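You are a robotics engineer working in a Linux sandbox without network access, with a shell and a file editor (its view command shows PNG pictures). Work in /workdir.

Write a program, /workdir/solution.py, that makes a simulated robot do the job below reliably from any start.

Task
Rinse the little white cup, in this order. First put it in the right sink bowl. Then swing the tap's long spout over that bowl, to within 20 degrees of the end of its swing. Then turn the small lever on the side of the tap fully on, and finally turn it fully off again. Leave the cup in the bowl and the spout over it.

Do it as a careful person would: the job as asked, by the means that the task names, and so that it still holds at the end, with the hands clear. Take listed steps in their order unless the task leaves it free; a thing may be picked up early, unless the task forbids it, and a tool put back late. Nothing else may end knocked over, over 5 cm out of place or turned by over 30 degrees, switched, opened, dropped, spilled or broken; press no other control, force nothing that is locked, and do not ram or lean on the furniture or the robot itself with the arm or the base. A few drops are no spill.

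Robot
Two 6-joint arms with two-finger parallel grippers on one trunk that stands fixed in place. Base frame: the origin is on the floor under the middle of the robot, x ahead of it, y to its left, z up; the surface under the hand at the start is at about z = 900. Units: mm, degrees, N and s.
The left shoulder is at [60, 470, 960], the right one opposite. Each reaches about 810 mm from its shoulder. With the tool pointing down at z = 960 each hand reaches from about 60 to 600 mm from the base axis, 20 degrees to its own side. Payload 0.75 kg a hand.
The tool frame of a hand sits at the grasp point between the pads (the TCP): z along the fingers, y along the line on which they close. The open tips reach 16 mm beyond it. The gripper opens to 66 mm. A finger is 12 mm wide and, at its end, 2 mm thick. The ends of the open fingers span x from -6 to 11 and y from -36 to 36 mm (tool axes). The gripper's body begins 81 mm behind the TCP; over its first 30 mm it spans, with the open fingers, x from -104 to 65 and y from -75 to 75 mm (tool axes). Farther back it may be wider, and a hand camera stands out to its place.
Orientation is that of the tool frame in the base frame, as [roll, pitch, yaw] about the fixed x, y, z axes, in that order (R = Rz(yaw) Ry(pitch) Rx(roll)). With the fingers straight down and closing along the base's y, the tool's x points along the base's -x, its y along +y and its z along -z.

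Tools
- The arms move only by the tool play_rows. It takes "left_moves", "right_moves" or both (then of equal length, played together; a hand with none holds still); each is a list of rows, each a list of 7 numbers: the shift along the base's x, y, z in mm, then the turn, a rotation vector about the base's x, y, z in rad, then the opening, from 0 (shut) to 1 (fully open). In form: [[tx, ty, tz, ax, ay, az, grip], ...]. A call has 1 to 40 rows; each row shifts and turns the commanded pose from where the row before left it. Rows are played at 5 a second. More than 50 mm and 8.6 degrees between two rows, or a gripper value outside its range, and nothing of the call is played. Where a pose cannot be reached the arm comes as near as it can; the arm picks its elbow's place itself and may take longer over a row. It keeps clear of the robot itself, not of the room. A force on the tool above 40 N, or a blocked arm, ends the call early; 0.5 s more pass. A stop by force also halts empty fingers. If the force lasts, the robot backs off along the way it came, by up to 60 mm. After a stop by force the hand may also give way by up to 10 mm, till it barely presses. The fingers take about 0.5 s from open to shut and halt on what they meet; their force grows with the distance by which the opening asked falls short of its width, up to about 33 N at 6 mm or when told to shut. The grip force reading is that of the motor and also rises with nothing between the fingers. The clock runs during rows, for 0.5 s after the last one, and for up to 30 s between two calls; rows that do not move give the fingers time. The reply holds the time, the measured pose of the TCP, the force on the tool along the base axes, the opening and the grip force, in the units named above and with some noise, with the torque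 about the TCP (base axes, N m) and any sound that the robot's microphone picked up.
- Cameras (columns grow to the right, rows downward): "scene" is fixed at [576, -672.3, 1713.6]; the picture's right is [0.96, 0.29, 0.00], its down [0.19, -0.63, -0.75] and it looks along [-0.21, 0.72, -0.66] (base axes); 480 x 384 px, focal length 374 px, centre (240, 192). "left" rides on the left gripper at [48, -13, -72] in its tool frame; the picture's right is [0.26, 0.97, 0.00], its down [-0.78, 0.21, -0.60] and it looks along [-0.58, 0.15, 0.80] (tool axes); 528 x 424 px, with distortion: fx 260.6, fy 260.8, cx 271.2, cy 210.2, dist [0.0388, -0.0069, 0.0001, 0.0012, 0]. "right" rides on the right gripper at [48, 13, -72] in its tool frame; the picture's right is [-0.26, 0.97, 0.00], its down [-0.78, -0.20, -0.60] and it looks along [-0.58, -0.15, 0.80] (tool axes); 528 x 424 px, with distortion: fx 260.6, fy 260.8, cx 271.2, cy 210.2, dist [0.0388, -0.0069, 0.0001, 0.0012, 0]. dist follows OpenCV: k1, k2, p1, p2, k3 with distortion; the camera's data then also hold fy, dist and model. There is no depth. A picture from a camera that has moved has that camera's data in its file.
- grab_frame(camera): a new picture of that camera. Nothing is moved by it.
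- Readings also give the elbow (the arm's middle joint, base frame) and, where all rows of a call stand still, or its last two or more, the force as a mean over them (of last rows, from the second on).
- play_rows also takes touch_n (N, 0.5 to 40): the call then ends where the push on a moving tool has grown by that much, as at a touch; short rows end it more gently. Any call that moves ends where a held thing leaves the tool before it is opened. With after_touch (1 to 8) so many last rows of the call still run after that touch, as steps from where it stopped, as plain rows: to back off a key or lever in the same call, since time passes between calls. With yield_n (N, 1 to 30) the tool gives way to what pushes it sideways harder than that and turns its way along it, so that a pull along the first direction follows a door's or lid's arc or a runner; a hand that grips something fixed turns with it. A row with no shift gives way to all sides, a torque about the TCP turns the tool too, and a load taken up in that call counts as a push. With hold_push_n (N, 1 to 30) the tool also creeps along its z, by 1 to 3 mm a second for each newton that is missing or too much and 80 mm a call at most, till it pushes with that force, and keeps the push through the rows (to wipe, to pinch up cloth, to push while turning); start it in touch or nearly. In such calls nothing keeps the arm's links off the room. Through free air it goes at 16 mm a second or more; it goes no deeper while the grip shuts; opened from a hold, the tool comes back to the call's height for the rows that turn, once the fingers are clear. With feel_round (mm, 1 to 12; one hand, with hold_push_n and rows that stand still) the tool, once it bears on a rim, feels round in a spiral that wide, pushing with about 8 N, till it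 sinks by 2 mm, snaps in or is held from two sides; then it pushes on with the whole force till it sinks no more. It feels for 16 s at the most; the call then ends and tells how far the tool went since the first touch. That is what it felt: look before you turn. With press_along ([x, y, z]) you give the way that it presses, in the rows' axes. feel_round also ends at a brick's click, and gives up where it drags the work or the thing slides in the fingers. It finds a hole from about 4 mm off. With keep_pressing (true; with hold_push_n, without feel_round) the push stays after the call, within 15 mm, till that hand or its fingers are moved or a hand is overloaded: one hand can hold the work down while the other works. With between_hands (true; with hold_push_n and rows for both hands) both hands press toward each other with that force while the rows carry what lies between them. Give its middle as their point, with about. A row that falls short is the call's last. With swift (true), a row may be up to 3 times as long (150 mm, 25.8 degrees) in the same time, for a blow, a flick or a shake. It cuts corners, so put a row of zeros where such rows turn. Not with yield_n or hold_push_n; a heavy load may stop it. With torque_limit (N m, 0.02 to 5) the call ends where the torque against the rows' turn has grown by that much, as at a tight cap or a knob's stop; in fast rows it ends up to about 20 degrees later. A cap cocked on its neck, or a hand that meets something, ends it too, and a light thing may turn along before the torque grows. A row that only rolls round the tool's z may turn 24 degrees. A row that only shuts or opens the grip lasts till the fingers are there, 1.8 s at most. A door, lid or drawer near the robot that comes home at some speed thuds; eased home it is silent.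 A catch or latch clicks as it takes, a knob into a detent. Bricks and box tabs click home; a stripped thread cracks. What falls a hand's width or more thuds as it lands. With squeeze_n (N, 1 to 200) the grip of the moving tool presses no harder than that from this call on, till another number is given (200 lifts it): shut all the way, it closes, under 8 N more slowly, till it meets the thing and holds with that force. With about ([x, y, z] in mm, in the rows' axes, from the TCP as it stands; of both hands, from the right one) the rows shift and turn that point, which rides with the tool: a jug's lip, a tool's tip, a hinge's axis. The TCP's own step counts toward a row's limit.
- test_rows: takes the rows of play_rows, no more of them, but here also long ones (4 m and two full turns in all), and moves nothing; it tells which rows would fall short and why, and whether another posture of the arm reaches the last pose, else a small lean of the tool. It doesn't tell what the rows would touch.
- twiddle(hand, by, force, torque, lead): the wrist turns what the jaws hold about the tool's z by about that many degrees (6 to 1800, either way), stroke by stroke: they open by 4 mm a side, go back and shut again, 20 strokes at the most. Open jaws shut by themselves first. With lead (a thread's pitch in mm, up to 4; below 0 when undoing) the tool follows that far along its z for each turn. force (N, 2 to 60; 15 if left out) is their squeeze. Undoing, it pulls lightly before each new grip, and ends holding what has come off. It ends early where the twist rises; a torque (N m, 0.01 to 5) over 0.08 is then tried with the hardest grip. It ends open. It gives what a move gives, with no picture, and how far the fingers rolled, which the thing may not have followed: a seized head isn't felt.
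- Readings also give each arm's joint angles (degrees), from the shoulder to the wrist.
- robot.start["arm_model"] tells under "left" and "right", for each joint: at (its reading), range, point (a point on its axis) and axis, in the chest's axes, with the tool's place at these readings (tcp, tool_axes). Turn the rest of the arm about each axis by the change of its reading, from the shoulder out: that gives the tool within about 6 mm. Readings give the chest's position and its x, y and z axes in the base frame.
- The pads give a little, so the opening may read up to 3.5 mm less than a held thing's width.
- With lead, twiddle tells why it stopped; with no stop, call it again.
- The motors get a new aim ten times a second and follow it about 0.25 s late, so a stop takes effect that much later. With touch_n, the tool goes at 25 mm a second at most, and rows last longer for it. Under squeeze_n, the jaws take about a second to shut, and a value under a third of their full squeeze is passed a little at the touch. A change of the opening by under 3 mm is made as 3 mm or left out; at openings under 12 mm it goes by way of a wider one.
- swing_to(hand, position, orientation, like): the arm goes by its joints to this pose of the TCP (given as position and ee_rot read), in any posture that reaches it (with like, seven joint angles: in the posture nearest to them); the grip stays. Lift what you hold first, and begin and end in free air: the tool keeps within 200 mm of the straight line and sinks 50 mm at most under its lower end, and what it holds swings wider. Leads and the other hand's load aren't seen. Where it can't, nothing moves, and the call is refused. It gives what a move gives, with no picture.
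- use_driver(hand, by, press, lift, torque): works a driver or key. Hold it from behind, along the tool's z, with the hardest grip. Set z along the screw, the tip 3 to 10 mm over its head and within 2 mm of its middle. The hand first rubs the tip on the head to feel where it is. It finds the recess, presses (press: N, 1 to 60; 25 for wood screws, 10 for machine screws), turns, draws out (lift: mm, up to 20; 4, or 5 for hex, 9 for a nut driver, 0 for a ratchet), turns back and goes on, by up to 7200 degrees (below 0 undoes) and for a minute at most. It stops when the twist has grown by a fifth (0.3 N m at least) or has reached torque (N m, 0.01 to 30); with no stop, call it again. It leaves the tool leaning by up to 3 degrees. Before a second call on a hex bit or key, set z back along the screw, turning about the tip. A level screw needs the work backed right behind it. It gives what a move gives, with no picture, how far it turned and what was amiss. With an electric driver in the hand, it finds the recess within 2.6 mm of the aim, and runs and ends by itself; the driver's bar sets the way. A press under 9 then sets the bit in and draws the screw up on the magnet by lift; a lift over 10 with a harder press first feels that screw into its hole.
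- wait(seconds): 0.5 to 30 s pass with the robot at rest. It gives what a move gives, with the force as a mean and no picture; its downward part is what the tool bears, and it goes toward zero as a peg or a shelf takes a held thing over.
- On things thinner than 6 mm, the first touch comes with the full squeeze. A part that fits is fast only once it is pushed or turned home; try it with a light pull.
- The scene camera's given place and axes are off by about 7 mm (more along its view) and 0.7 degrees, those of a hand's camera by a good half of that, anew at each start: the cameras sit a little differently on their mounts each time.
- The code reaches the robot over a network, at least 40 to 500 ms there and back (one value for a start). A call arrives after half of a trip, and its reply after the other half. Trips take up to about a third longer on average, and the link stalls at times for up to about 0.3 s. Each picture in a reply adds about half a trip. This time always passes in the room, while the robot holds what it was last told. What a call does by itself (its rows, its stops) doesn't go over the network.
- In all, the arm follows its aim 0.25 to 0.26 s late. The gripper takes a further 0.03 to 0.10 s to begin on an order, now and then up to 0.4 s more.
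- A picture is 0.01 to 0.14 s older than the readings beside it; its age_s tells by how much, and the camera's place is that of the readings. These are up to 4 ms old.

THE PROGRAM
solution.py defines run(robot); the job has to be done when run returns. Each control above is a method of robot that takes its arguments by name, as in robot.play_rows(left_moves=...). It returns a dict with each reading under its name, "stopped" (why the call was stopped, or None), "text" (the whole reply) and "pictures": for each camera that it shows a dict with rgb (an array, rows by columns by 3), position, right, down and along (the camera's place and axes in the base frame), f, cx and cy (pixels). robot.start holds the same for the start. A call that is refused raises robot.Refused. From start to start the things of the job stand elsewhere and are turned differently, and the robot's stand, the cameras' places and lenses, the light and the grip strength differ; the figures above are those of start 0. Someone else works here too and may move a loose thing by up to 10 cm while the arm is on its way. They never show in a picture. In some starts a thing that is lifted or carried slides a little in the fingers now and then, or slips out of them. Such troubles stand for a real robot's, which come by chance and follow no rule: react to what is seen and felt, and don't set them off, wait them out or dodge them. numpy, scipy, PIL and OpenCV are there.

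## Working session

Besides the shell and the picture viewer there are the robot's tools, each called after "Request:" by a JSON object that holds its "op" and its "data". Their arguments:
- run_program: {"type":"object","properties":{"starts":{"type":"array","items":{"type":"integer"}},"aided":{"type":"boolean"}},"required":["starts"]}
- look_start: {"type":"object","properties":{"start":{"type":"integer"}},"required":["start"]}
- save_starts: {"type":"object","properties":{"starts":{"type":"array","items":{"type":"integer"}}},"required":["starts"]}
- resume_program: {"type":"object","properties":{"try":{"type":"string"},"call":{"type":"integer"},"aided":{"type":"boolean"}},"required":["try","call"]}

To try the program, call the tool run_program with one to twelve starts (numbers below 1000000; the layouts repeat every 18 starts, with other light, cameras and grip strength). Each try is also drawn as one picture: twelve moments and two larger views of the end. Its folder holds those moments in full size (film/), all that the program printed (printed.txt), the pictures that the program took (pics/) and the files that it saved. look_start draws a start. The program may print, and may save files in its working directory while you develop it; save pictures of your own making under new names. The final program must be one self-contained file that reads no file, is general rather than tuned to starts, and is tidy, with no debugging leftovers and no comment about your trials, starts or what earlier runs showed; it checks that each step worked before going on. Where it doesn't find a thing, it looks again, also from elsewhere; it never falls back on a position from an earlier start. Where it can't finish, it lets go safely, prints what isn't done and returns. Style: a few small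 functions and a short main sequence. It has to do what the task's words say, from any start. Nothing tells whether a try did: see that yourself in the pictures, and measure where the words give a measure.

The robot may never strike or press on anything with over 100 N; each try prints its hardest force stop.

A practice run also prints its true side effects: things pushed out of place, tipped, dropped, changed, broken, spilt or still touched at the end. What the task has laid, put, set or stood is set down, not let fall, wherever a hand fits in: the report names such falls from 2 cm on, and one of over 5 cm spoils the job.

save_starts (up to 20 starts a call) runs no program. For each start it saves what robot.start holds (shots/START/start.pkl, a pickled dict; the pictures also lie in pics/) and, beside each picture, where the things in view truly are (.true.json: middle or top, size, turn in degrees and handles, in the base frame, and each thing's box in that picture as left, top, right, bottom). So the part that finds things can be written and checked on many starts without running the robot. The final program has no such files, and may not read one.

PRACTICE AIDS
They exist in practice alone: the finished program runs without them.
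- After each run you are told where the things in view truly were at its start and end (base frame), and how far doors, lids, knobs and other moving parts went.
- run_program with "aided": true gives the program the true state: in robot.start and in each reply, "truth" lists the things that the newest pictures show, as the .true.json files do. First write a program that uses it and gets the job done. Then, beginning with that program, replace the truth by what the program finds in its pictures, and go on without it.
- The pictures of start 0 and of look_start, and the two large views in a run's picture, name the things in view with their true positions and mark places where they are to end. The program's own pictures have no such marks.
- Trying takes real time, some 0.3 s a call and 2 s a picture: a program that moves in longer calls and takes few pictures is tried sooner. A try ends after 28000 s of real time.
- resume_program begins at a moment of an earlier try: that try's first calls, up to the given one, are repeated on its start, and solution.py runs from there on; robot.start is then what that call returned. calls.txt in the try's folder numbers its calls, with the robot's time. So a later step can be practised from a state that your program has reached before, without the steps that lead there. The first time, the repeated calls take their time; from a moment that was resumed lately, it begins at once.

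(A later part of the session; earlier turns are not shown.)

```bash
cd /workdir; cat dev/vis0.py dev/t11.py dev/t5.py; ls runs/004_start2 runs/004_start2/film; cat shots/0/pics/000_scene.true.json | head -c 3500
```

```text
import numpy as np, cv2
from scipy.spatial.transform import Rotation as Rot
from scipy.ndimage import map_coordinates
def unit(v): return v/np.linalg.norm(v,axis=-1,keepdims=True)
class View:
    def __init__(s,pic):
        s.K=np.array([[pic['f'],0,pic['cx']],[0,pic.get('fy',pic['f']),pic['cy']],[0,0,1.]])
        s.rgb=np.ascontiguousarray(pic['rgb'],np.uint8)
        if 'dist' in pic: s.rgb=cv2.undistort(s.rgb,s.K,np.array(pic['dist'],float))
        s.pos=np.array(pic['position'],float); s.axes=Rot.from_matrix(np.array([pic[k] for k in('right','down','along')]).T).as_matrix()
        g=cv2.GaussianBlur(np.log(s.rgb.astype(np.float32)+25),(0,0),0.8)
        gx,gy=cv2.Sobel(g,-1,1,0)/8,cv2.Sobel(g,-1,0,1)/8
        J=cv2.GaussianBlur(np.dstack([(gx*gx-gy*gy).mean(2),(2*gx*gy).mean(2),(gx*gx+gy*gy).mean(2)]),(0,0),0.7)
        s.J=J
        m=np.sqrt(J[...,2])+1e-6
        s.E=J[...,:2]/(m*(cv2.dilate(m,np.ones((5,5)))+0.015))[...,None]
    def project(s,P):
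        c=(P-s.pos)@s.axes@s.K.T
        return c[...,:2]/np.maximum(c[...,2:],1)
    def score(s,P,blur):
        uv=s.project(P); m=uv.mean(-2).astype(np.float32); t=unit(uv[...,1,:]-uv[...,0,:])
        E=cv2.GaussianBlur(s.E,(0,0),blur)*np.hypot(1,blur/1.5) if blur else s.E
        e=cv2.remap(E.astype(np.float32),m[...,0],m[...,1],cv2.INTER_LINEAR)
        return -(e[...,0]*(t[...,0]**2-t[...,1]**2)+e[...,1]*2*t[...,0]*t[...,1])
def curve(P): P=np.asarray(P,float); return np.stack([P[:-1],P[1:]],1)
def line(a,b,n): return curve(np.linspace(a,b,n+1))
def ring(c,a,b=None,e=2,n=48):
    t=np.linspace(0,2*np.pi,n+1); x,y=np.cos(t),np.sin(t); r=(abs(x)**e+abs(y)**e)**(-1/e)
    return curve(np.array(c)+np.stack([a*r*x,(b or a)*r*y,0*t],1))
def rod(a,b,r,eye,n):
    a,b=np.array(a,float),np.array(b,float); side=unit(np.cross(b-a,eye-a))*r
    return np.vstack([line(a+side,b+side,n),line(a-side,b-side,n)])
D=dict(a=161,b=163,e=5,cx=0,cy=0,lx=0,ly=375,front=-207,back=235,y0=-510,y1=570,body=23,col=11,lev=4.5,hub=14,hubend=117,top=1179,L=200,drain=26,dz=754,levtop=1035,drop=35,rz=903)
def model(eye,D=D,ang=-10):
    g=type('g',(),D); T=np.array([205,175,0.]); u=-np.array([np.cos(np.radians(ang)),np.sin(np.radians(ang)),0]); Z=np.array([0,0,1.])
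    return np.vstack([ring([g.cx,g.cy,g.rz],g.a,g.b,g.e,96),ring([g.lx,g.ly,g.rz],g.a,g.b,g.e,96),
      line([g.front,g.y0,902],[g.front,g.y1,902],30),line([g.back,-150,902],[g.back,g.y1,902],25),line([g.front,g.y0,902],[80,g.y0,902],12),line([g.front,g.y1,902],[g.back,g.y1,902],12),
      rod(T+905*Z,T+991*Z,g.body,eye,10),rod(T+1000*Z,T+1150*Z,g.col,eye,16),rod([205,125,975],[205,125,1030],g.lev,eye,8),rod([205,148,958],[205,120,958],g.hub,eye,4),
      rod(T+g.top*Z+u*30,T+g.top*Z+u*(g.L-30),g.col,eye,14),rod(T+(g.top-15)*Z+u*g.L,T+(g.top-g.drop)*Z+u*g.L,g.col,eye,4),ring([0,0,g.dz],g.drain,n=16)])
def moved(P,q,c):
    R=Rot.from_rotvec(q[:,3:],degrees=True).as_matrix()
    return ((P-c).reshape(-1,3)@R.transpose(0,2,1)+(c+q[:,:3])[:,None]).reshape(len(q),*P.shape)
def search(f,mean,sd,blurs=(8,8,6,5,4,3,2,2,1,1,0,0),n=600,seed=0):
    rng=np.random.default_rng(seed); mean=np.array(mean,float); sd=np.array(sd,float)
    q=mean+rng.normal(size=(4*n,len(sd)))*sd
    for b in blurs:
        sc=f(q,b)-0.002*(((q-mean)/sd)**2).sum(1)
        o=np.argsort(-sc)[:40]; best=q[o]; top=sc[o[0]]
        i,j,k=rng.integers(0,40,(3,n))
        q=np.vstack([best,best[i//2]+(best[j]-best[k])*rng.uniform(.2,.8,(n,1))+rng.normal(size=(n,len(sd)))*sd*0.004*(b+.5)])
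    return best[0],top
def draw(v,P,k=2,im=None,col=(255,0,0)):
    im=cv2.resize(v.rgb,None,fx=k,fy=k,interpolation=cv2.INTER_CUBIC) if im is None else im
    for u in v.project(P).mean(1):
        if abs(u).max()<2000: cv2.circle(im,tuple(int(round(x)) for x in (u+.5)*k-.5),1,col,-1)
    return im
def fix(v,q,c):
    R=Rot.from_rotvec(q[3:],degrees=True).as_matrix()
    v.pos=R.T@(v.pos-c-q[:3])+c; v.axes=R.T@v.axes
import show
from util import *; from vis0 import *
exec(open('t2.py').read().split('def meas')[1].split('for it in')[0].join(['def meas','']))
V,_=pickle.load(open('V2.pkl','rb'))
for n,v in V: v.sp=-10; v.lv=0
for e in show.entries(4):
    if e['n'] in(4,7,43,46,55,58,60,94,56,77):
        v=View(e['pic']); v.pos0=v.pos-[490,55,0]; v.axes0=v.axes.copy(); v.pos=e['eye'].copy(); v.axes=e['axes'].as_matrix(); v.E=v.E*e['free'][...,None]
        v.sp=18.8 if e['n']>54 else -10; v.lv=50 if e['n']==77 else 0; V.append((f"x{e['n']}",v))
D=dict(a=161.5,ly=370,front=-200,back=240,y0=-516,y1=560,gold=-245,body=22.3,btop=993,col=10,hub=15,hubend=117,lx=5,lyy=3.5,ll=92,z0=1183,z1=1175,L=200,drain=29,dz=755)
keys=list(D)
def model(v,D):
    eye=v.pos; g=type('g',(),D); T=np.array([205,175,0.]); u=-np.array([np.cos(np.radians(v.sp)),np.sin(np.radians(v.sp)),0]); Z=np.array([0,0,1.])
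    P=np.array([205,125,958.]); R=Rot.from_euler('y',-v.lv,degrees=True); w=R.apply(Z); side=R.inv().apply(unit(np.cross(w,eye-P))); r=abs(side[0])*g.lx+abs(side[1])*g.lyy
    c=P+R.apply([[-g.lx,-g.lyy,g.ll],[g.lx,-g.lyy,g.ll],[g.lx,g.lyy,g.ll],[-g.lx,g.lyy,g.ll],[-g.lx,-g.lyy,g.ll]])
    foot=ring(T+903*Z,g.body,n=24); foot=foot[(ring(0*Z,1,n=24).mean(1)@(eye-T))>0]
    return np.vstack([ring([0,0,903],g.a,g.a,5,96),ring([0,g.ly,903],g.a,g.a,5,96),
      line([g.front,g.y0,902],[g.front,g.y1,902],30),line([g.gold,-600,900],[g.gold,600,900],30),line([g.back,-150,902],[g.back,g.y1,902],25),line([g.front,g.y0,902],[80,g.y0,902],12),line([g.front,g.y1,902],[g.back,g.y1,902],12),
      rod(T+905*Z,T+991*Z,g.body,eye,10),ring(T+g.btop*Z,g.body,n=24),foot,rod(T+1000*Z,T+1150*Z,g.col,eye,16),rod(P+18*w,P+85*w,r,eye,10),curve(c),curve(c),rod([205,148,958],[205,120,958],g.hub,eye,4),
      rod(T+g.z0*Z+u*30,T+g.z1*Z+u*175,g.col,eye,14),rod(T+1160*Z+u*g.L,T+1148*Z+u*g.L,g.col,eye,3),ring([0,0,g.dz],g.drain,n=16),ring([0,g.ly,g.dz],g.drain,n=16)])
for it in range(18):
    nk=len(keys); N=nk+6*len(V); H=np.zeros((N,N)); g=np.zeros(N); rs=[]
    for vi,(name,v) in enumerate(V):
        P=model(v,D); tg,n,ok=meas(v,P,(7 if it<8 else 3) if name[0]=='x' and name[1:] not in('56','77') else 2.5)
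        res=lambda P:((v.project(P).mean(-2)-tg)*n).sum(-1)
        r=res(P); w=ok/(1+(r/(2 if it<10 else .8))**2)/0.7**2*(3 if name[0] in 'xr' else 1); rs+=list(r[ok])
        J=[(res(model(v,{**D,k:D[k]+.01}))-r)/.01 for k in keys]+list((res(moved(P,np.eye(6)*.01,v.pos))-r)/.01)
        J=np.array(J).T; idx=np.r_[:nk,nk+6*vi:nk+6*vi+6]
        H[np.ix_(idx,idx)]+=J.T@(J*w[:,None]); g[idx]+=J.T@(w*r)
        i3=idx[nk:nk+3]; H[i3,i3]+=1/49; g[i3]+=(v.pos0-v.pos)/49
    H+=np.eye(N)*1e-2
    x=-np.linalg.solve(H,g)
    for k,dx in zip(keys,x): D[k]+=dx
    for vi,(name,v) in enumerate(V): fix(v,x[nk+6*vi:nk+6*vi+6],v.pos.copy())
    if it%6==5: print(it,np.median(np.abs(rs)).round(3),{k:round(float(D[k]),1) for k in keys})
for n,v in V[-10:]: print(n,(v.pos-v.pos0).round(1),Rot.from_matrix(v.axes@v.axes0.T).as_rotvec(degrees=True).round(1))
pickle.dump((V,D),open('V3.pkl','wb'))
from util import *; from vis0 import *
exec(open('t2.py').read().split('def meas')[1].split('for it in')[0].join(['def meas','']))
V=pickle.load(open('F.pkl','rb')); V=V[0:40:2]+V[40:]
import os
if os.path.exists('F2.pkl'): V+=pickle.load(open('F2.pkl','rb'))
D={}
for s,o in (('m',5),('p',0)): D.update({s+k:v for k,v in dict(tz=16,ty=0,bx=-6+o,cx=-22+o,cy=4.5,ax=6+o,ay=2.5,dx=14+o,dy=17).items()})
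keys=list(D); D0=dict(D)
def model(v,D):
    o=[]
    for s,sg in(('m',-1),('p',1)):
        g=lambda k:D[s+k]; h=v.w/2
        B=[g('bx'),sg*(h+g('ty')),g('tz')]
        o+=[line([g('ax'),*B[1:]],B,6),line(B,[g('cx'),sg*(h+g('cy')),-35],16),line([g('ax'),sg*(h+g('ay')),g('tz')],[g('dx'),sg*(h+g('dy')),-20],16)]
    return np.vstack(o)
for it in range(24):
    if it in(0,4,8,12):
      for v in V:
        P=model(v,D); v.pos=v.pos0.copy()
        q,v.sc=search(lambda q,b:v.score(P+q[:,None,None],b).mean(1),[0]*3,[3]*3,n=200); v.pos=v.pos-q
    nk=len(keys); N=nk+6*len(V); H=np.zeros((N,N)); g=np.zeros(N); rs=[]
    for vi,v in enumerate(V):
        if it==0: v.axes0=v.axes.copy()
        P=model(v,D); tg,n,ok=meas(v,P,12 if it<4 else 4)
        res=lambda P:((v.project(P).mean(-2)-tg)*n).sum(-1)
        r=res(P); w=ok/(1+(r/(4 if it<6 else 1))**2)/0.7**2; rs+=list(r[ok])
        J=[(res(model(v,{**D,k:D[k]+.01}))-r)/.01 for k in keys]+list((res(moved(P,np.eye(6)*.01,v.pos))-r)/.01)
        J=np.array(J).T; idx=np.r_[:nk,nk+6*vi:nk+6*vi+6]
        H[np.ix_(idx,idx)]+=J.T@(J*w[:,None]); g[idx]+=J.T@(w*r)
        i3=idx[nk:nk+3]; H[i3,i3]+=1/6; g[i3]+=(v.pos0-v.pos)/6
        i3=idx[nk+3:]; H[i3,i3]+=1/.1; g[i3]+=-Rot.from_matrix(v.axes@v.axes0.T).as_rotvec(degrees=True)/.1
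    for i,k in enumerate(keys): w=4 if 'tz' in k else .05; H[i,i]+=w; g[i]+=w*(D[k]-D0[k])
    x=-np.linalg.solve(H,g)
    for k,dx in zip(keys,x): D[k]+=dx
    for vi,v in enumerate(V): fix(v,x[nk+6*vi:nk+6*vi+6],v.pos.copy())
    if it%8==7: print(it,len(rs),np.median(np.abs(rs)).round(3),{k:round(float(D[k]),1) for k in keys})
e=np.array([np.r_[v.pos-v.pos0,Rot.from_matrix(v.axes@v.axes0.T).as_rotvec(degrees=True),v.sc] for v in V]); np.set_printoptions(suppress=True,linewidth=200)
print(e[18:25].round(1)); print(e.mean(0).round(1),e.std(0).round(1),abs(e).max(0).round(1),e[:,-1].min())
runs/004_start2:
calls.txt
film
film.png
log.pkl
pics
printed.txt
solution.py

runs/004_start2/film:
00_0s.png
01_8s.png
02_23s.png
03_31s.png
04_38s.png
05_48s.png
06_63s.png
07_72s.png
08_85s.png
09_90s.png
10_106s.png
11_110s.png
{"time_s": 0.0, "things": [{"name": "kahawa cup", "centre": [372.0, -191.0, 927.0], "size": [64.0, 64.0, 49.0], "yaw": -90.0, "tilt": 0, "foot_top_z": [903.0, 952.0], "box": [205, 271, 232, 299]}, {"name": "sink right", "top": [490.0, 55.0, 754.0], "size": [199.0, 199.0], "yaw": -90.0}, {"name": "sink swivel spout", "centre": [630.0, 241.0, 1136.0], "handles": [[577.0, 251.0, 1179.0]], "moves": "turns", "axis": [0.0, 0.0, 1.0], "pivot": [695.0, 230.0, 993.0], "now": -10.0, "shut_open": [-50.0, 50.0], "box": [308, 108, 390, 186]}, {"name": "sink tap lever", "centre": [695.0, 181.0, 969.0], "handles": [[695.0, 180.0, 1028.0]], "moves": "turns", "axis": [0.0, -1.0, 0.0], "pivot": [695.0, 180.0, 958.0], "now": 0.0, "shut_open": [0.0, 50.0], "box": [362, 178, 377, 208]}, {"name": "microwave door", "centre": [379.0, -595.0, 1021.0], "handles": [[264.0, -658.0, 1020.0]], "moves": "turns", "axis": [0.0, 0.0, -1.0], "pivot": [485.0, -476.0, 900.0], "now": 0.0, "shut_open":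 [0.0, 100.0]}, {"name": "tea glass", "centre": [442.0, -280.0, 943.0], "size": [58.0, 55.0, 80.0], "yaw": -90.0, "tilt": 0, "foot_top_z": [903.0, 983.0], "box": [222, 304, 249, 344]}, {"name": "microwave", "centre": [457.0, -723.0, 1017.0], "size": [400.0, 307.0, 235.0], "yaw": -134.0, "tilt": 0, "foot_top_z": [900.0, 1135.0]}, {"name": "sandwich maker plug", "centre": [240.0, 783.0, 921.0], "size": [36.0, 40.0, 43.0], "yaw": 142.0, "tilt": 8, "foot_top_z": [897.0, 945.0], "box": [259, 91, 272, 102]}, {"name": "white plate", "centre": [688.0, -375.0, 1168.0], "size": [200.0, 200.0, 12.0], "yaw": 0.0, "tilt": 90, "foot_top_z": [1066.0, 1269.0], "box": [307, 306, 455, 383]}, {"name": "white plate", "centre": [688.0, -341.0, 1168.0], "size": [200.0, 200.0, 12.0], "yaw": 0.0, "tilt": 90, "foot_top_z": [1066.0, 1269.0], "box": [310, 285, 452, 342]}, {"name": "flask stopper", "centre": [528.0, 815.0, 1142.0], "size": [62.0, 62.0, 45.0], "yaw": -30.0, "tilt": 0, "foot_top_z": [1119.0, 1164.0], "box": [332, 44, 349, 59]}, {"name": "white plate", "centre": [688.0, -307.0, 1168.0], "size": [200.0, 200.0, 12.0], "yaw": 0.0, "tilt": 90, "foot_top_z": [1066.0, 1269.0], "box": [314, 266, 449, 320]}, {"name": "white plate", "centre": [688.0, -273.0, 1168.0], "size": [200.0, 200.0, 12.0], "yaw": 0.0, "tilt": 90, "foot_top_z": [1066.0, 1269.0], "box": [317, 248, 447, 300]}, {"name": "dish rack", "centre": [686.0, -290.0, 1054.0], "size": [348.0, 209.0, 304.0], "yaw": -90.0, "tilt": 1, "foot_top_z": [900.0, 1207.0], "box": [292, 207, 436, 384]}, {"name": "vacuum flask", "centre": [543.0, 806.0, 1011.0], "size": [149.0, 111.0, 215.0], "yaw": -30.0, "tilt": 0, "foot_top_z": [904.0, 1119.0], "box": [319, 53, 358, 112]}]}
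```

```bash
cd /workdir; W=200 dev/p 004
```

```text
== /workdir/runs/004_start2
 #1 pic scene TRUE cup[-71. -230. 927.]t0 TRUE sp-10.0 TRUE lv0.0 TRUE gl[26. -335. 943.]
sink [487. 56.1 -0.] R[-0. -0. -0.8] q 0.65 dt 0.85
 #2 r t3.5 at[-128.8 -292. 1147.9] lag[1.2 -2. -2.1] 0 F[-11 -11 -14] w65.9 g0 J[64 0 109 7] 
mount right [-6.1 -0.2 5.9] q 0.68
locate #4 right [1.9 -2.5 1.5] R[-1.9 1.3 2.9] q 0.63 
fit_cup #4 ([-69.2 -227.7 951.] [-0.01 -0.02 1.] 0.72) dt 0.07
hand scan (array([-69.2, -227.7, 951.]), np.float64(0.7186751365661621))
plan 30 41.510719637250425 [-3.6 0.9 793.] [80. -16. 150.]
 #5 r t7.8 at[-3.8 -0.2 1016.9] lag[-0.2 -1. -6.1] 1 F[-12 -16 -4] w65.9 g0 J[25 1 69 -31] 
mount right [-4.2 -1.2 6.3] q 0.60
locate #7 right [-7.8 -12.5 2.3] R[-2.6 0.8 2.6] q 0.63 
 #8 r t11.5 at[-127.2 -287.3 1140.3] lag[2.8 2.7 -9.7] 1 F[14 12 9] w65.9 g0 J[66 0 106 10] 
fit_cup #9 ([-71.2 -231.3 951.9] [0.01 -0.01 1.] 0.64) dt 0.06
 #10 r t14.1 at[-108.6 -188.3 1003.8] lag[-2.4 -1.8 3.7] 1 F[-4 -6 2] w40.1 g0 J[84 -35 78 66] 
 #11 r t15.0 at[-107.8 -186.7 998.] lag[-3.9 -1.8 1.6] 1 F[-5 -8 1] w40.1 g0 J[84 -35 78 66] 
 #12 r t16.0 at[-107.5 -186.6 997.8] lag[-5.1 -1.8 -0.7] 1 F[-8 -14 -3] w40.1 g0 J[84 -35 78 66] 
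 #13 r t17.0 at[-105.6 -186.1 998.4] lag[-4.5 -1.3 -2.4] 1 F[-9 -13 -3] w40.1 g0 J[83 -35 78 66] 
fit_cup #14 ([-70.8 -226.7 951.5] [0.02 -0.01 1.] 0.67) dt 0.08
 #15 r t18.1 at[-93.3 -188.1 977.] lag[-2.5 1.1 2.2] 1 F[1 3 5] w40.1 g0 J[85 -36 74 67] 
 #16 r t19.1 at[-90.8 -189.7 975.1] lag[-2.6 0.5 2.6] 0 F[0 2 6] w40.1 g0 J[85 -36 73 67] 
 #17 r t20.7 at[-73. -197.8 942.7] lag[-2.3 0.9 1.2] 0 F[1 2 5] w40.1 g0 J[88 -37 68 68] 
 #18 r t21.6 at[-71. -199.3 940.8] lag[-2.4 0.3 0.6] 0 F[-2 -1 4] w40.1 g0 J[88 -37 67 68] 
fit_cup #19 ([-72.7 -227.8 952.2] [-0.01 -0. 1.] 0.53) dt 0.08
 #20 r t23.4 at[-70.4 -199.5 940.2] lag[-1.8 0.1 -0.] 0 F[0 4 6] w5.5 g33 J[88 -37 67 68] TRUE cup[-71. -227. 929.]t6
 #21 r t25.0 at[-72.1 -203.6 968.5] lag[-1.8 -4.1 -21.7] 3 F[2 1 -9] w5.5 g33 J[84 -36 74 63] TRUE cup[-74. -232. 958.]t9
fit_cup #22 ([-71.1 -232.5 989.4] [-0.5 0.55 0.67] 0.59) dt 0.07
plan 30 27.315088571728445 [-48.2 -18.5 805.5] [-29.3 18.1 -177.]
 #24 r t27.3 at[-40. -97.9 983.5] lag[8.2 -79.4 -12.] 54 F[-7 -10 -2] w5.5 g33 J[15 -32 102 49] right hand out of reach, approached as far as the arm can: row 5 (row 5: the arm is stretched; short by 
 #25 r t29.5 at[-43.5 -101.8 872.3] lag[4.7 -83.3 -33.2] 55 F[18 27 -3] w5.5 g33 J[44 -31 82 61] TRUE cup[-39. -119. 861.]t9
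fit_cup #26 ([-41.6 -132.2 891.1] [-0.45 0.57 0.69] 0.69) dt 0.07
held [[-5.28, -34.82, -6.22], [0.04, 0.32, -0.95]] [[-5.67, -34.04, -8.82], [0.05, 0.31, -0.95]]
 #27 r t31.4 at[-42. -99.7 827.1] lag[6.2 -81.2 -8.4] 54 F[2 4 3] w5.5 g33 J[50 -32 74 66] TRUE cup[-37. -117. 815.]t6
 #28 pic right TRUE cup[-37. -117. 814.]t6
fit_cup #28 ([-39.4 -135. 844.1] [-0.37 0.69 0.62] 0.60) dt 0.07
held [[-5.49, -38.68, -4.11], [-0.03, 0.48, -0.87]] [[-5.67, -34.04, -8.82], [0.05, 0.31, -0.95]]
 #29 r t32.8 at[-42.9 -101. 809.8] lag[5.3 -82.5 -10.7] 54 F[-13 -20 4] w5.5 g33 J[50 -32 73 67] TRUE cup[-37. -118. 798.]t7
 #30 r t33.8 at[-42.5 -100.1 804.1] lag[5.7 -81.6 -11.4] 54 F[-13 -20 4] w5.1 g33 J[49 -33 73 67] TRUE cup[-36. -118. 792.]t6
 #31 r t34.7 at[-41.4 -98.4 803.] lag[6.8 -79.9 -7.5] 53 F[0 3 4] w5.1 g33 J[49 -33 72 68] TRUE cup[-35. -116. 790.]t5
 #32 r t35.7 at[-41.6 -98.5 798.1] lag[6.6 -80. -7.4] 53 F[2 3 4] w5.1 g33 J[50 -33 72 68] TRUE cup[-35. -116. 786.]t5
 #33 r t36.7 at[-42.2 -97.7 794.5] lag[6. -79.2 -6.] 54 F[3 7 6] w5.1 g32 J[50 -33 71 68] TRUE cup[-36. -115. 782.]t5
 #34 r t37.6 at[-42.6 -96.7 793.2] lag[5.6 -78.2 -2.3] 54 F[-11 -15 8] w5.1 g33 J[50 -33 71 68] TRUE cup[-36. -114. 781.]t5
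fit_cup #35 ([-40. -131.8 810.2] [-0.38 0.67 0.64] 0.61) dt 0.08
held [[-5.29, -38.49, -4.31], [-0.03, 0.46, -0.89]] [[-5.67, -34.04, -8.82], [0.05, 0.31, -0.95]]
 #37 r t39.5 at[-43.2 -97.1 788.3] lag[5. -78.6 -7.2] 54 F[1 3 5] w30.2 g0 J[50 -33 70 69] TRUE cup[-36. -113. 778.]t0
 #38 r t42.7 at[-44.7 -108.1 1011.2] lag[7.2 -79.2 -27.5] 54 F[-10 -15 -1] w30.2 g0 J[18 -32 103 48] right hand out of reach, approached as far as the arm can: row 13 (row 13: the arm is stretched; sh
 #39 r t44.2 at[-44.7 -107.6 1014.7] lag[7.2 -78.7 -24.] 54 F[-5 -9 0] w65.9 g0 J[15 -32 104 47] 
locate #40 right [-0.6 -6.9 -2.1] R[-1.7 1.5 1.7] q 0.43 
 #41 r t47.6 at[-117.1 -370. 1122.3] lag[12.9 -80. -27.7] 53 F[9 9 7] w65.9 g0 J[108 -23 61 -23] 
mount left [-0.5 0.4 3.6] q 0.59
locate #43 left [-9.8 -4.6 4.7] R[-2.8 -1.1 3.9] q 0.70 
angle spout [44] (-10.50 0.66)
 #45 l t51.9 at[5.1 276.2 1181.7] lag[-0.8 0.2 0.5] 1 F[3 3 7] w65.9 g0 J[107 90 63 -12] 
locate #46 left [-13.4 11.2 8.9] R[-3.3 2.2 5.5] q 0.68 
angle spout [46] (-8.00 0.55)
 #47 l t54.6 at[55. 203.5 1172.] lag[-2.5 1.1 -6.] 1 F[-17 4 -3] w65.9 g0 J[95 95 52 -16] 
 #48 l t55.5 at[58.2 201.5 1178.5] lag[-1.8 0.3 -5.6] 1 F[-16 3 -6] w65.9 g0 J[94 94 52 -15] 
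 #50 l t59.2 at[58.8 201.1 1179.6] lag[-1.2 -0.1 -4.5] 1 F[-15 3 0] w23.0 g13 J[93 94 52 -15] 
 #51 l t62.8 at[103.6 69.7 1179.] lag[0.9 4.4 1.] 1 F[-17 11 0] w21.9 g13 J[71 90 36 -7] TRUE sp49.7
 #53 l t64.7 at[104.1 66.2 1172.6] lag[1.4 0.9 -5.4] 1 F[-4 3 2] w65.9 g0 J[71 90 36 -7] 
 #54 l t66.6 at[12.6 201.2 1166.3] lag[8. -2.6 -13.9] 2 F[18 -5 2] w65.9 g0 J[106 97 49 -18] TRUE sp18.8
locate #55 left [-9.4 16.2 9.1] R[-3.6 2.7 4.7] q 0.55 
angle spout [55] (-11.50 0.41)
angle spout [56] (18.50 0.56)
 #57 l t69.5 at[14.9 152.3 1072.6] lag[1.2 0.4 -1.2] 0 F[4 -1 7] w65.9 g0 J[113 69 -34 118] 
locate #58 left [-11.4 18. 5.2] R[-4.4 0.9 5.5] q 0.60 
 #59 l t71.4 at[87.3 141.5 1044.6] lag[-2.9 0.4 -8.5] 1 F[-15 9 0] w65.9 g0 J[98 71 -26 113] 
locate #60 left [-13.8 20.4 8.9] R[-4.4 0.3 5.3] q 0.53 
angle lever [61] (0.00 0.56)
angle lever [60] (9.50 0.37)
 #62 l t73.2 at[148.7 131.2 1020.4] lag[-2.7 0.2 -12.4] 1 F[-17 8 2] w46.2 g0 J[83 76 -22 107] 
 #63 l t74.2 at[151.7 129.6 1028.1] lag[-2.5 -1.2 -17.1] 1 F[-14 8 0] w43.1 g0 J[81 81 -21 102] 
 #64 l t75.1 at[152.6 131.4 1026.9] lag[-1.3 -0.9 -22.9] 2 F[-10 6 -2] w43.1 g0 J[81 82 -21 100] 
 #65 l t76.1 at[152.4 132.1 1025.9] lag[-0.3 0.1 -29.8] 3 F[-8 4 -4] w43.1 g0 J[81 85 -21 97] 
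 #66 l t77.8 at[190.8 126. 1008.3] lag[-3.6 1. -12.8] 1 F[-18 9 4] w43.1 g0 J[71 85 -19 96] 
 #67 l t78.8 at[195.3 123.4 1021.4] lag[-2.8 -0.6 -12.6] 1 F[-19 10 2] w43.1 g0 J[68 94 -19 87] 
 #69 l t82.3 at[195.4 122.6 1021.8] lag[-2.7 -1.4 -12.2] 1 F[-10 4 3] w7.8 g26 J[67 94 -19 86] TRUE lv0.1
 #70 l t85.5 at[154. 123.7 1000.] lag[3.2 -1.3 8.1] 1 F[20 -12 8] w9.7 g17 J[83 64 -24 119] TRUE lv50.0
 #73 l t87.2 at[151.4 124.8 989.7] lag[0.7 -0.2 -2.2] 0 F[2 -1 4] w43.5 g0 J[83 65 -24 118] 
 #74 l t88.4 at[106.4 134.3 983.5] lag[2.7 2.7 -19.5] 2 F[18 -11 -3] w43.5 g0 J[95 62 -27 123] 
 #75 l t89.8 at[92. 142.3 1028.4] lag[1.8 1.2 -24.7] 2 F[16 -11 -4] w65.5 g0 J[97 73 -26 112] 
locate #76 left [-18.3 23.1 18.7] R[-6.7 2.5 3.8] q 0.41 
angle lever [77] (50.50 0.65)
angle lever [76] (47.00 0.33)
 #78 l t91.6 at[114.1 132.8 1000.5] lag[-1.1 1.8 -12.8] 1 F[-14 11 2] w44.1 g0 J[92 63 -30 121] 
 #79 l t92.5 at[115.8 131.2 1003.9] lag[-0.4 1.9 -22.1] 2 F[-10 6 -3] w44.1 g0 J[90 66 -30 117] 
 #80 l t93.5 at[115. 130.8 1001.9] lag[-0.5 1.6 -33.5] 3 F[-4 4 -8] w44.1 g0 J[90 69 -29 114] 
 #81 l t94.5 at[115. 130.3 1010.3] lag[-0.6 0.9 -36.4] 3 F[1 -1 -8] w44.1 g0 J[90 71 -28 111] 
 #82 l t96.4 at[154.5 122.5 1000.3] lag[-3.7 -2.5 -1.3] 1 F[-16 8 5] w44.1 g0 J[80 66 -27 116] 
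 #83 l t97.4 at[156.6 122.2 999.5] lag[-5.2 -5.3 -3.4] 1 F[-19 9 5] w44.1 g0 J[80 67 -26 115] 
 #84 l t98.4 at[156.8 122. 999.3] lag[-6.6 -8.3 -5.7] 1 F[-14 4 7] w44.1 g0 J[80 67 -26 115] 
 #85 l t99.3 at[156.9 121.5 998.7] lag[-7.9 -11.8 -8.6] 1 F[-10 0 5] w44.1 g0 J[80 67 -25 115] 
 #87 l t102.6 at[159.6 125.7 1000.6] lag[-5.2 -7.6 -6.7] 2 F[-2 -4 6] w8.9 g17 J[80 66 -25 117] TRUE lv49.5
 #88 l t105.6 at[201.5 123. 1010.2] lag[0. 0. 0.] 0 F[6 -4 1] w4.6 g28 J[65 85 -22 95] stopped in row 13 (left hand): the force on the tool passed its limit at 40 N (the readings are from after the st
 #91 l t107.4 at[196.5 112.5 1010.5] lag[-5.1 -10.5 0.3] 2 F[8 -10 0] w42.9 g0 J[65 84 -22 96] 
 #92 l t108.6 at[149.1 119.5 1011.3] lag[0. -0.5 -13.1] 2 F[19 -12 -5] w43.5 g0 J[80 74 -25 106] 
 #93 l t109.9 at[92.9 139.6 1043.9] lag[2.7 -1.5 -9.1] 1 F[16 -10 -4] w65.5 g0 J[95 69 -29 114] 
locate #94 left [-14.9 20.7 20.4] R[-4.9 3. 5.] q 0.37 
angle lever [95] (0.00 0.58)
angle lever [94] (48.00 0.38)
```

View /workdir/start0/pics/000_scene.png

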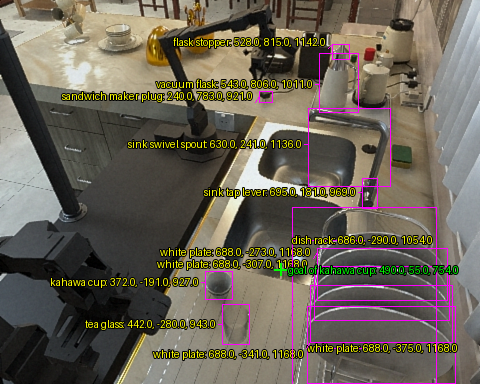

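```bash
cd /workdir/dev; python show.py 4:4,7,14,19,22,26,35,43,46,49,55,58,60,68,71 && python -c "
from PIL import Image; print(Image.open('a.png').size)"; cat t2.py
```

```text
(1584, 2120)
from util import *; from vis0 import *; import time
V=[(n,v) for n,v in pickle.load(open('V.pkl','rb'))]
del V[-4]
keys=['a','b','e','cx','cy','lx','ly','front','back','y0','y1','body','col','lev','hub','top','L','drain','dz']
D=dict(D)
def meas(v,P,w):
    uv=v.project(P); m=uv.mean(1); t=unit(uv[:,1]-uv[:,0]); n=np.stack([-t[:,1],t[:,0]],1)
    d=np.arange(-w,w+.01,.25); S=(m[:,None]+n[:,None]*d[None,:,None]).astype(np.float32)
    e=cv2.remap(v.E,S[...,0],S[...,1],cv2.INTER_CUBIC)
    s=-(e[...,0]*(t[:,0]**2-t[:,1]**2)[:,None]+e[...,1]*(2*t[:,0]*t[:,1])[:,None])
    i=s.argmax(1); ok=(s.max(1)>.3)&(i>0)&(i<len(d)-1)
    return m+n*d[i][:,None],n,ok
for it in range(14):
    nk=len(keys); N=nk+6*len(V); H=np.zeros((N,N)); g=np.zeros(N); rs=[]
    for vi,(name,v) in enumerate(V):
        P=model(v.pos,D); tg,n,ok=meas(v,P,4 if it<6 else 2.5)
        res=lambda P:((v.project(P).mean(-2)-tg)*n).sum(-1)
        r=res(P); w=ok/(1+(r/(1.5 if it<8 else .6))**2)/0.7**2; rs+=list(r[ok])
        J=[(res(model(v.pos,{**D,k:D[k]+.01}))-r)/.01 for k in keys]+list((res(moved(P,np.eye(6)*.01,v.pos))-r)/.01)
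        J=np.array(J).T; idx=np.r_[:nk,nk+6*vi:nk+6*vi+6]
        H[np.ix_(idx,idx)]+=J.T@(J*w[:,None]); g[idx]+=J.T@(w*r)
        i3=idx[nk:nk+3]; H[i3,i3]+=1/49; g[i3]+=(v.pos0-v.pos)/49
    H+=np.eye(N)*1e-2
    x=-np.linalg.solve(H,g)
    for k,dx in zip(keys,x): D[k]+=dx
    for vi,(name,v) in enumerate(V): fix(v,x[nk+6*vi:nk+6*vi+6],v.pos.copy())
    if it%4==1: print(it,np.median(np.abs(rs)).round(3),{k:round(float(D[k]),1) for k in keys})
for c in('scene','left'):
    e=np.array([np.r_[v.pos-v.pos0,Rot.from_matrix(v.axes@v.axes0.T).as_rotvec(degrees=True)] for n,v in V if c in n]); print(c,e.mean(0).round(1),e.std(0).round(1))
pickle.dump((V,D),open('V2.pkl','wb'))
```

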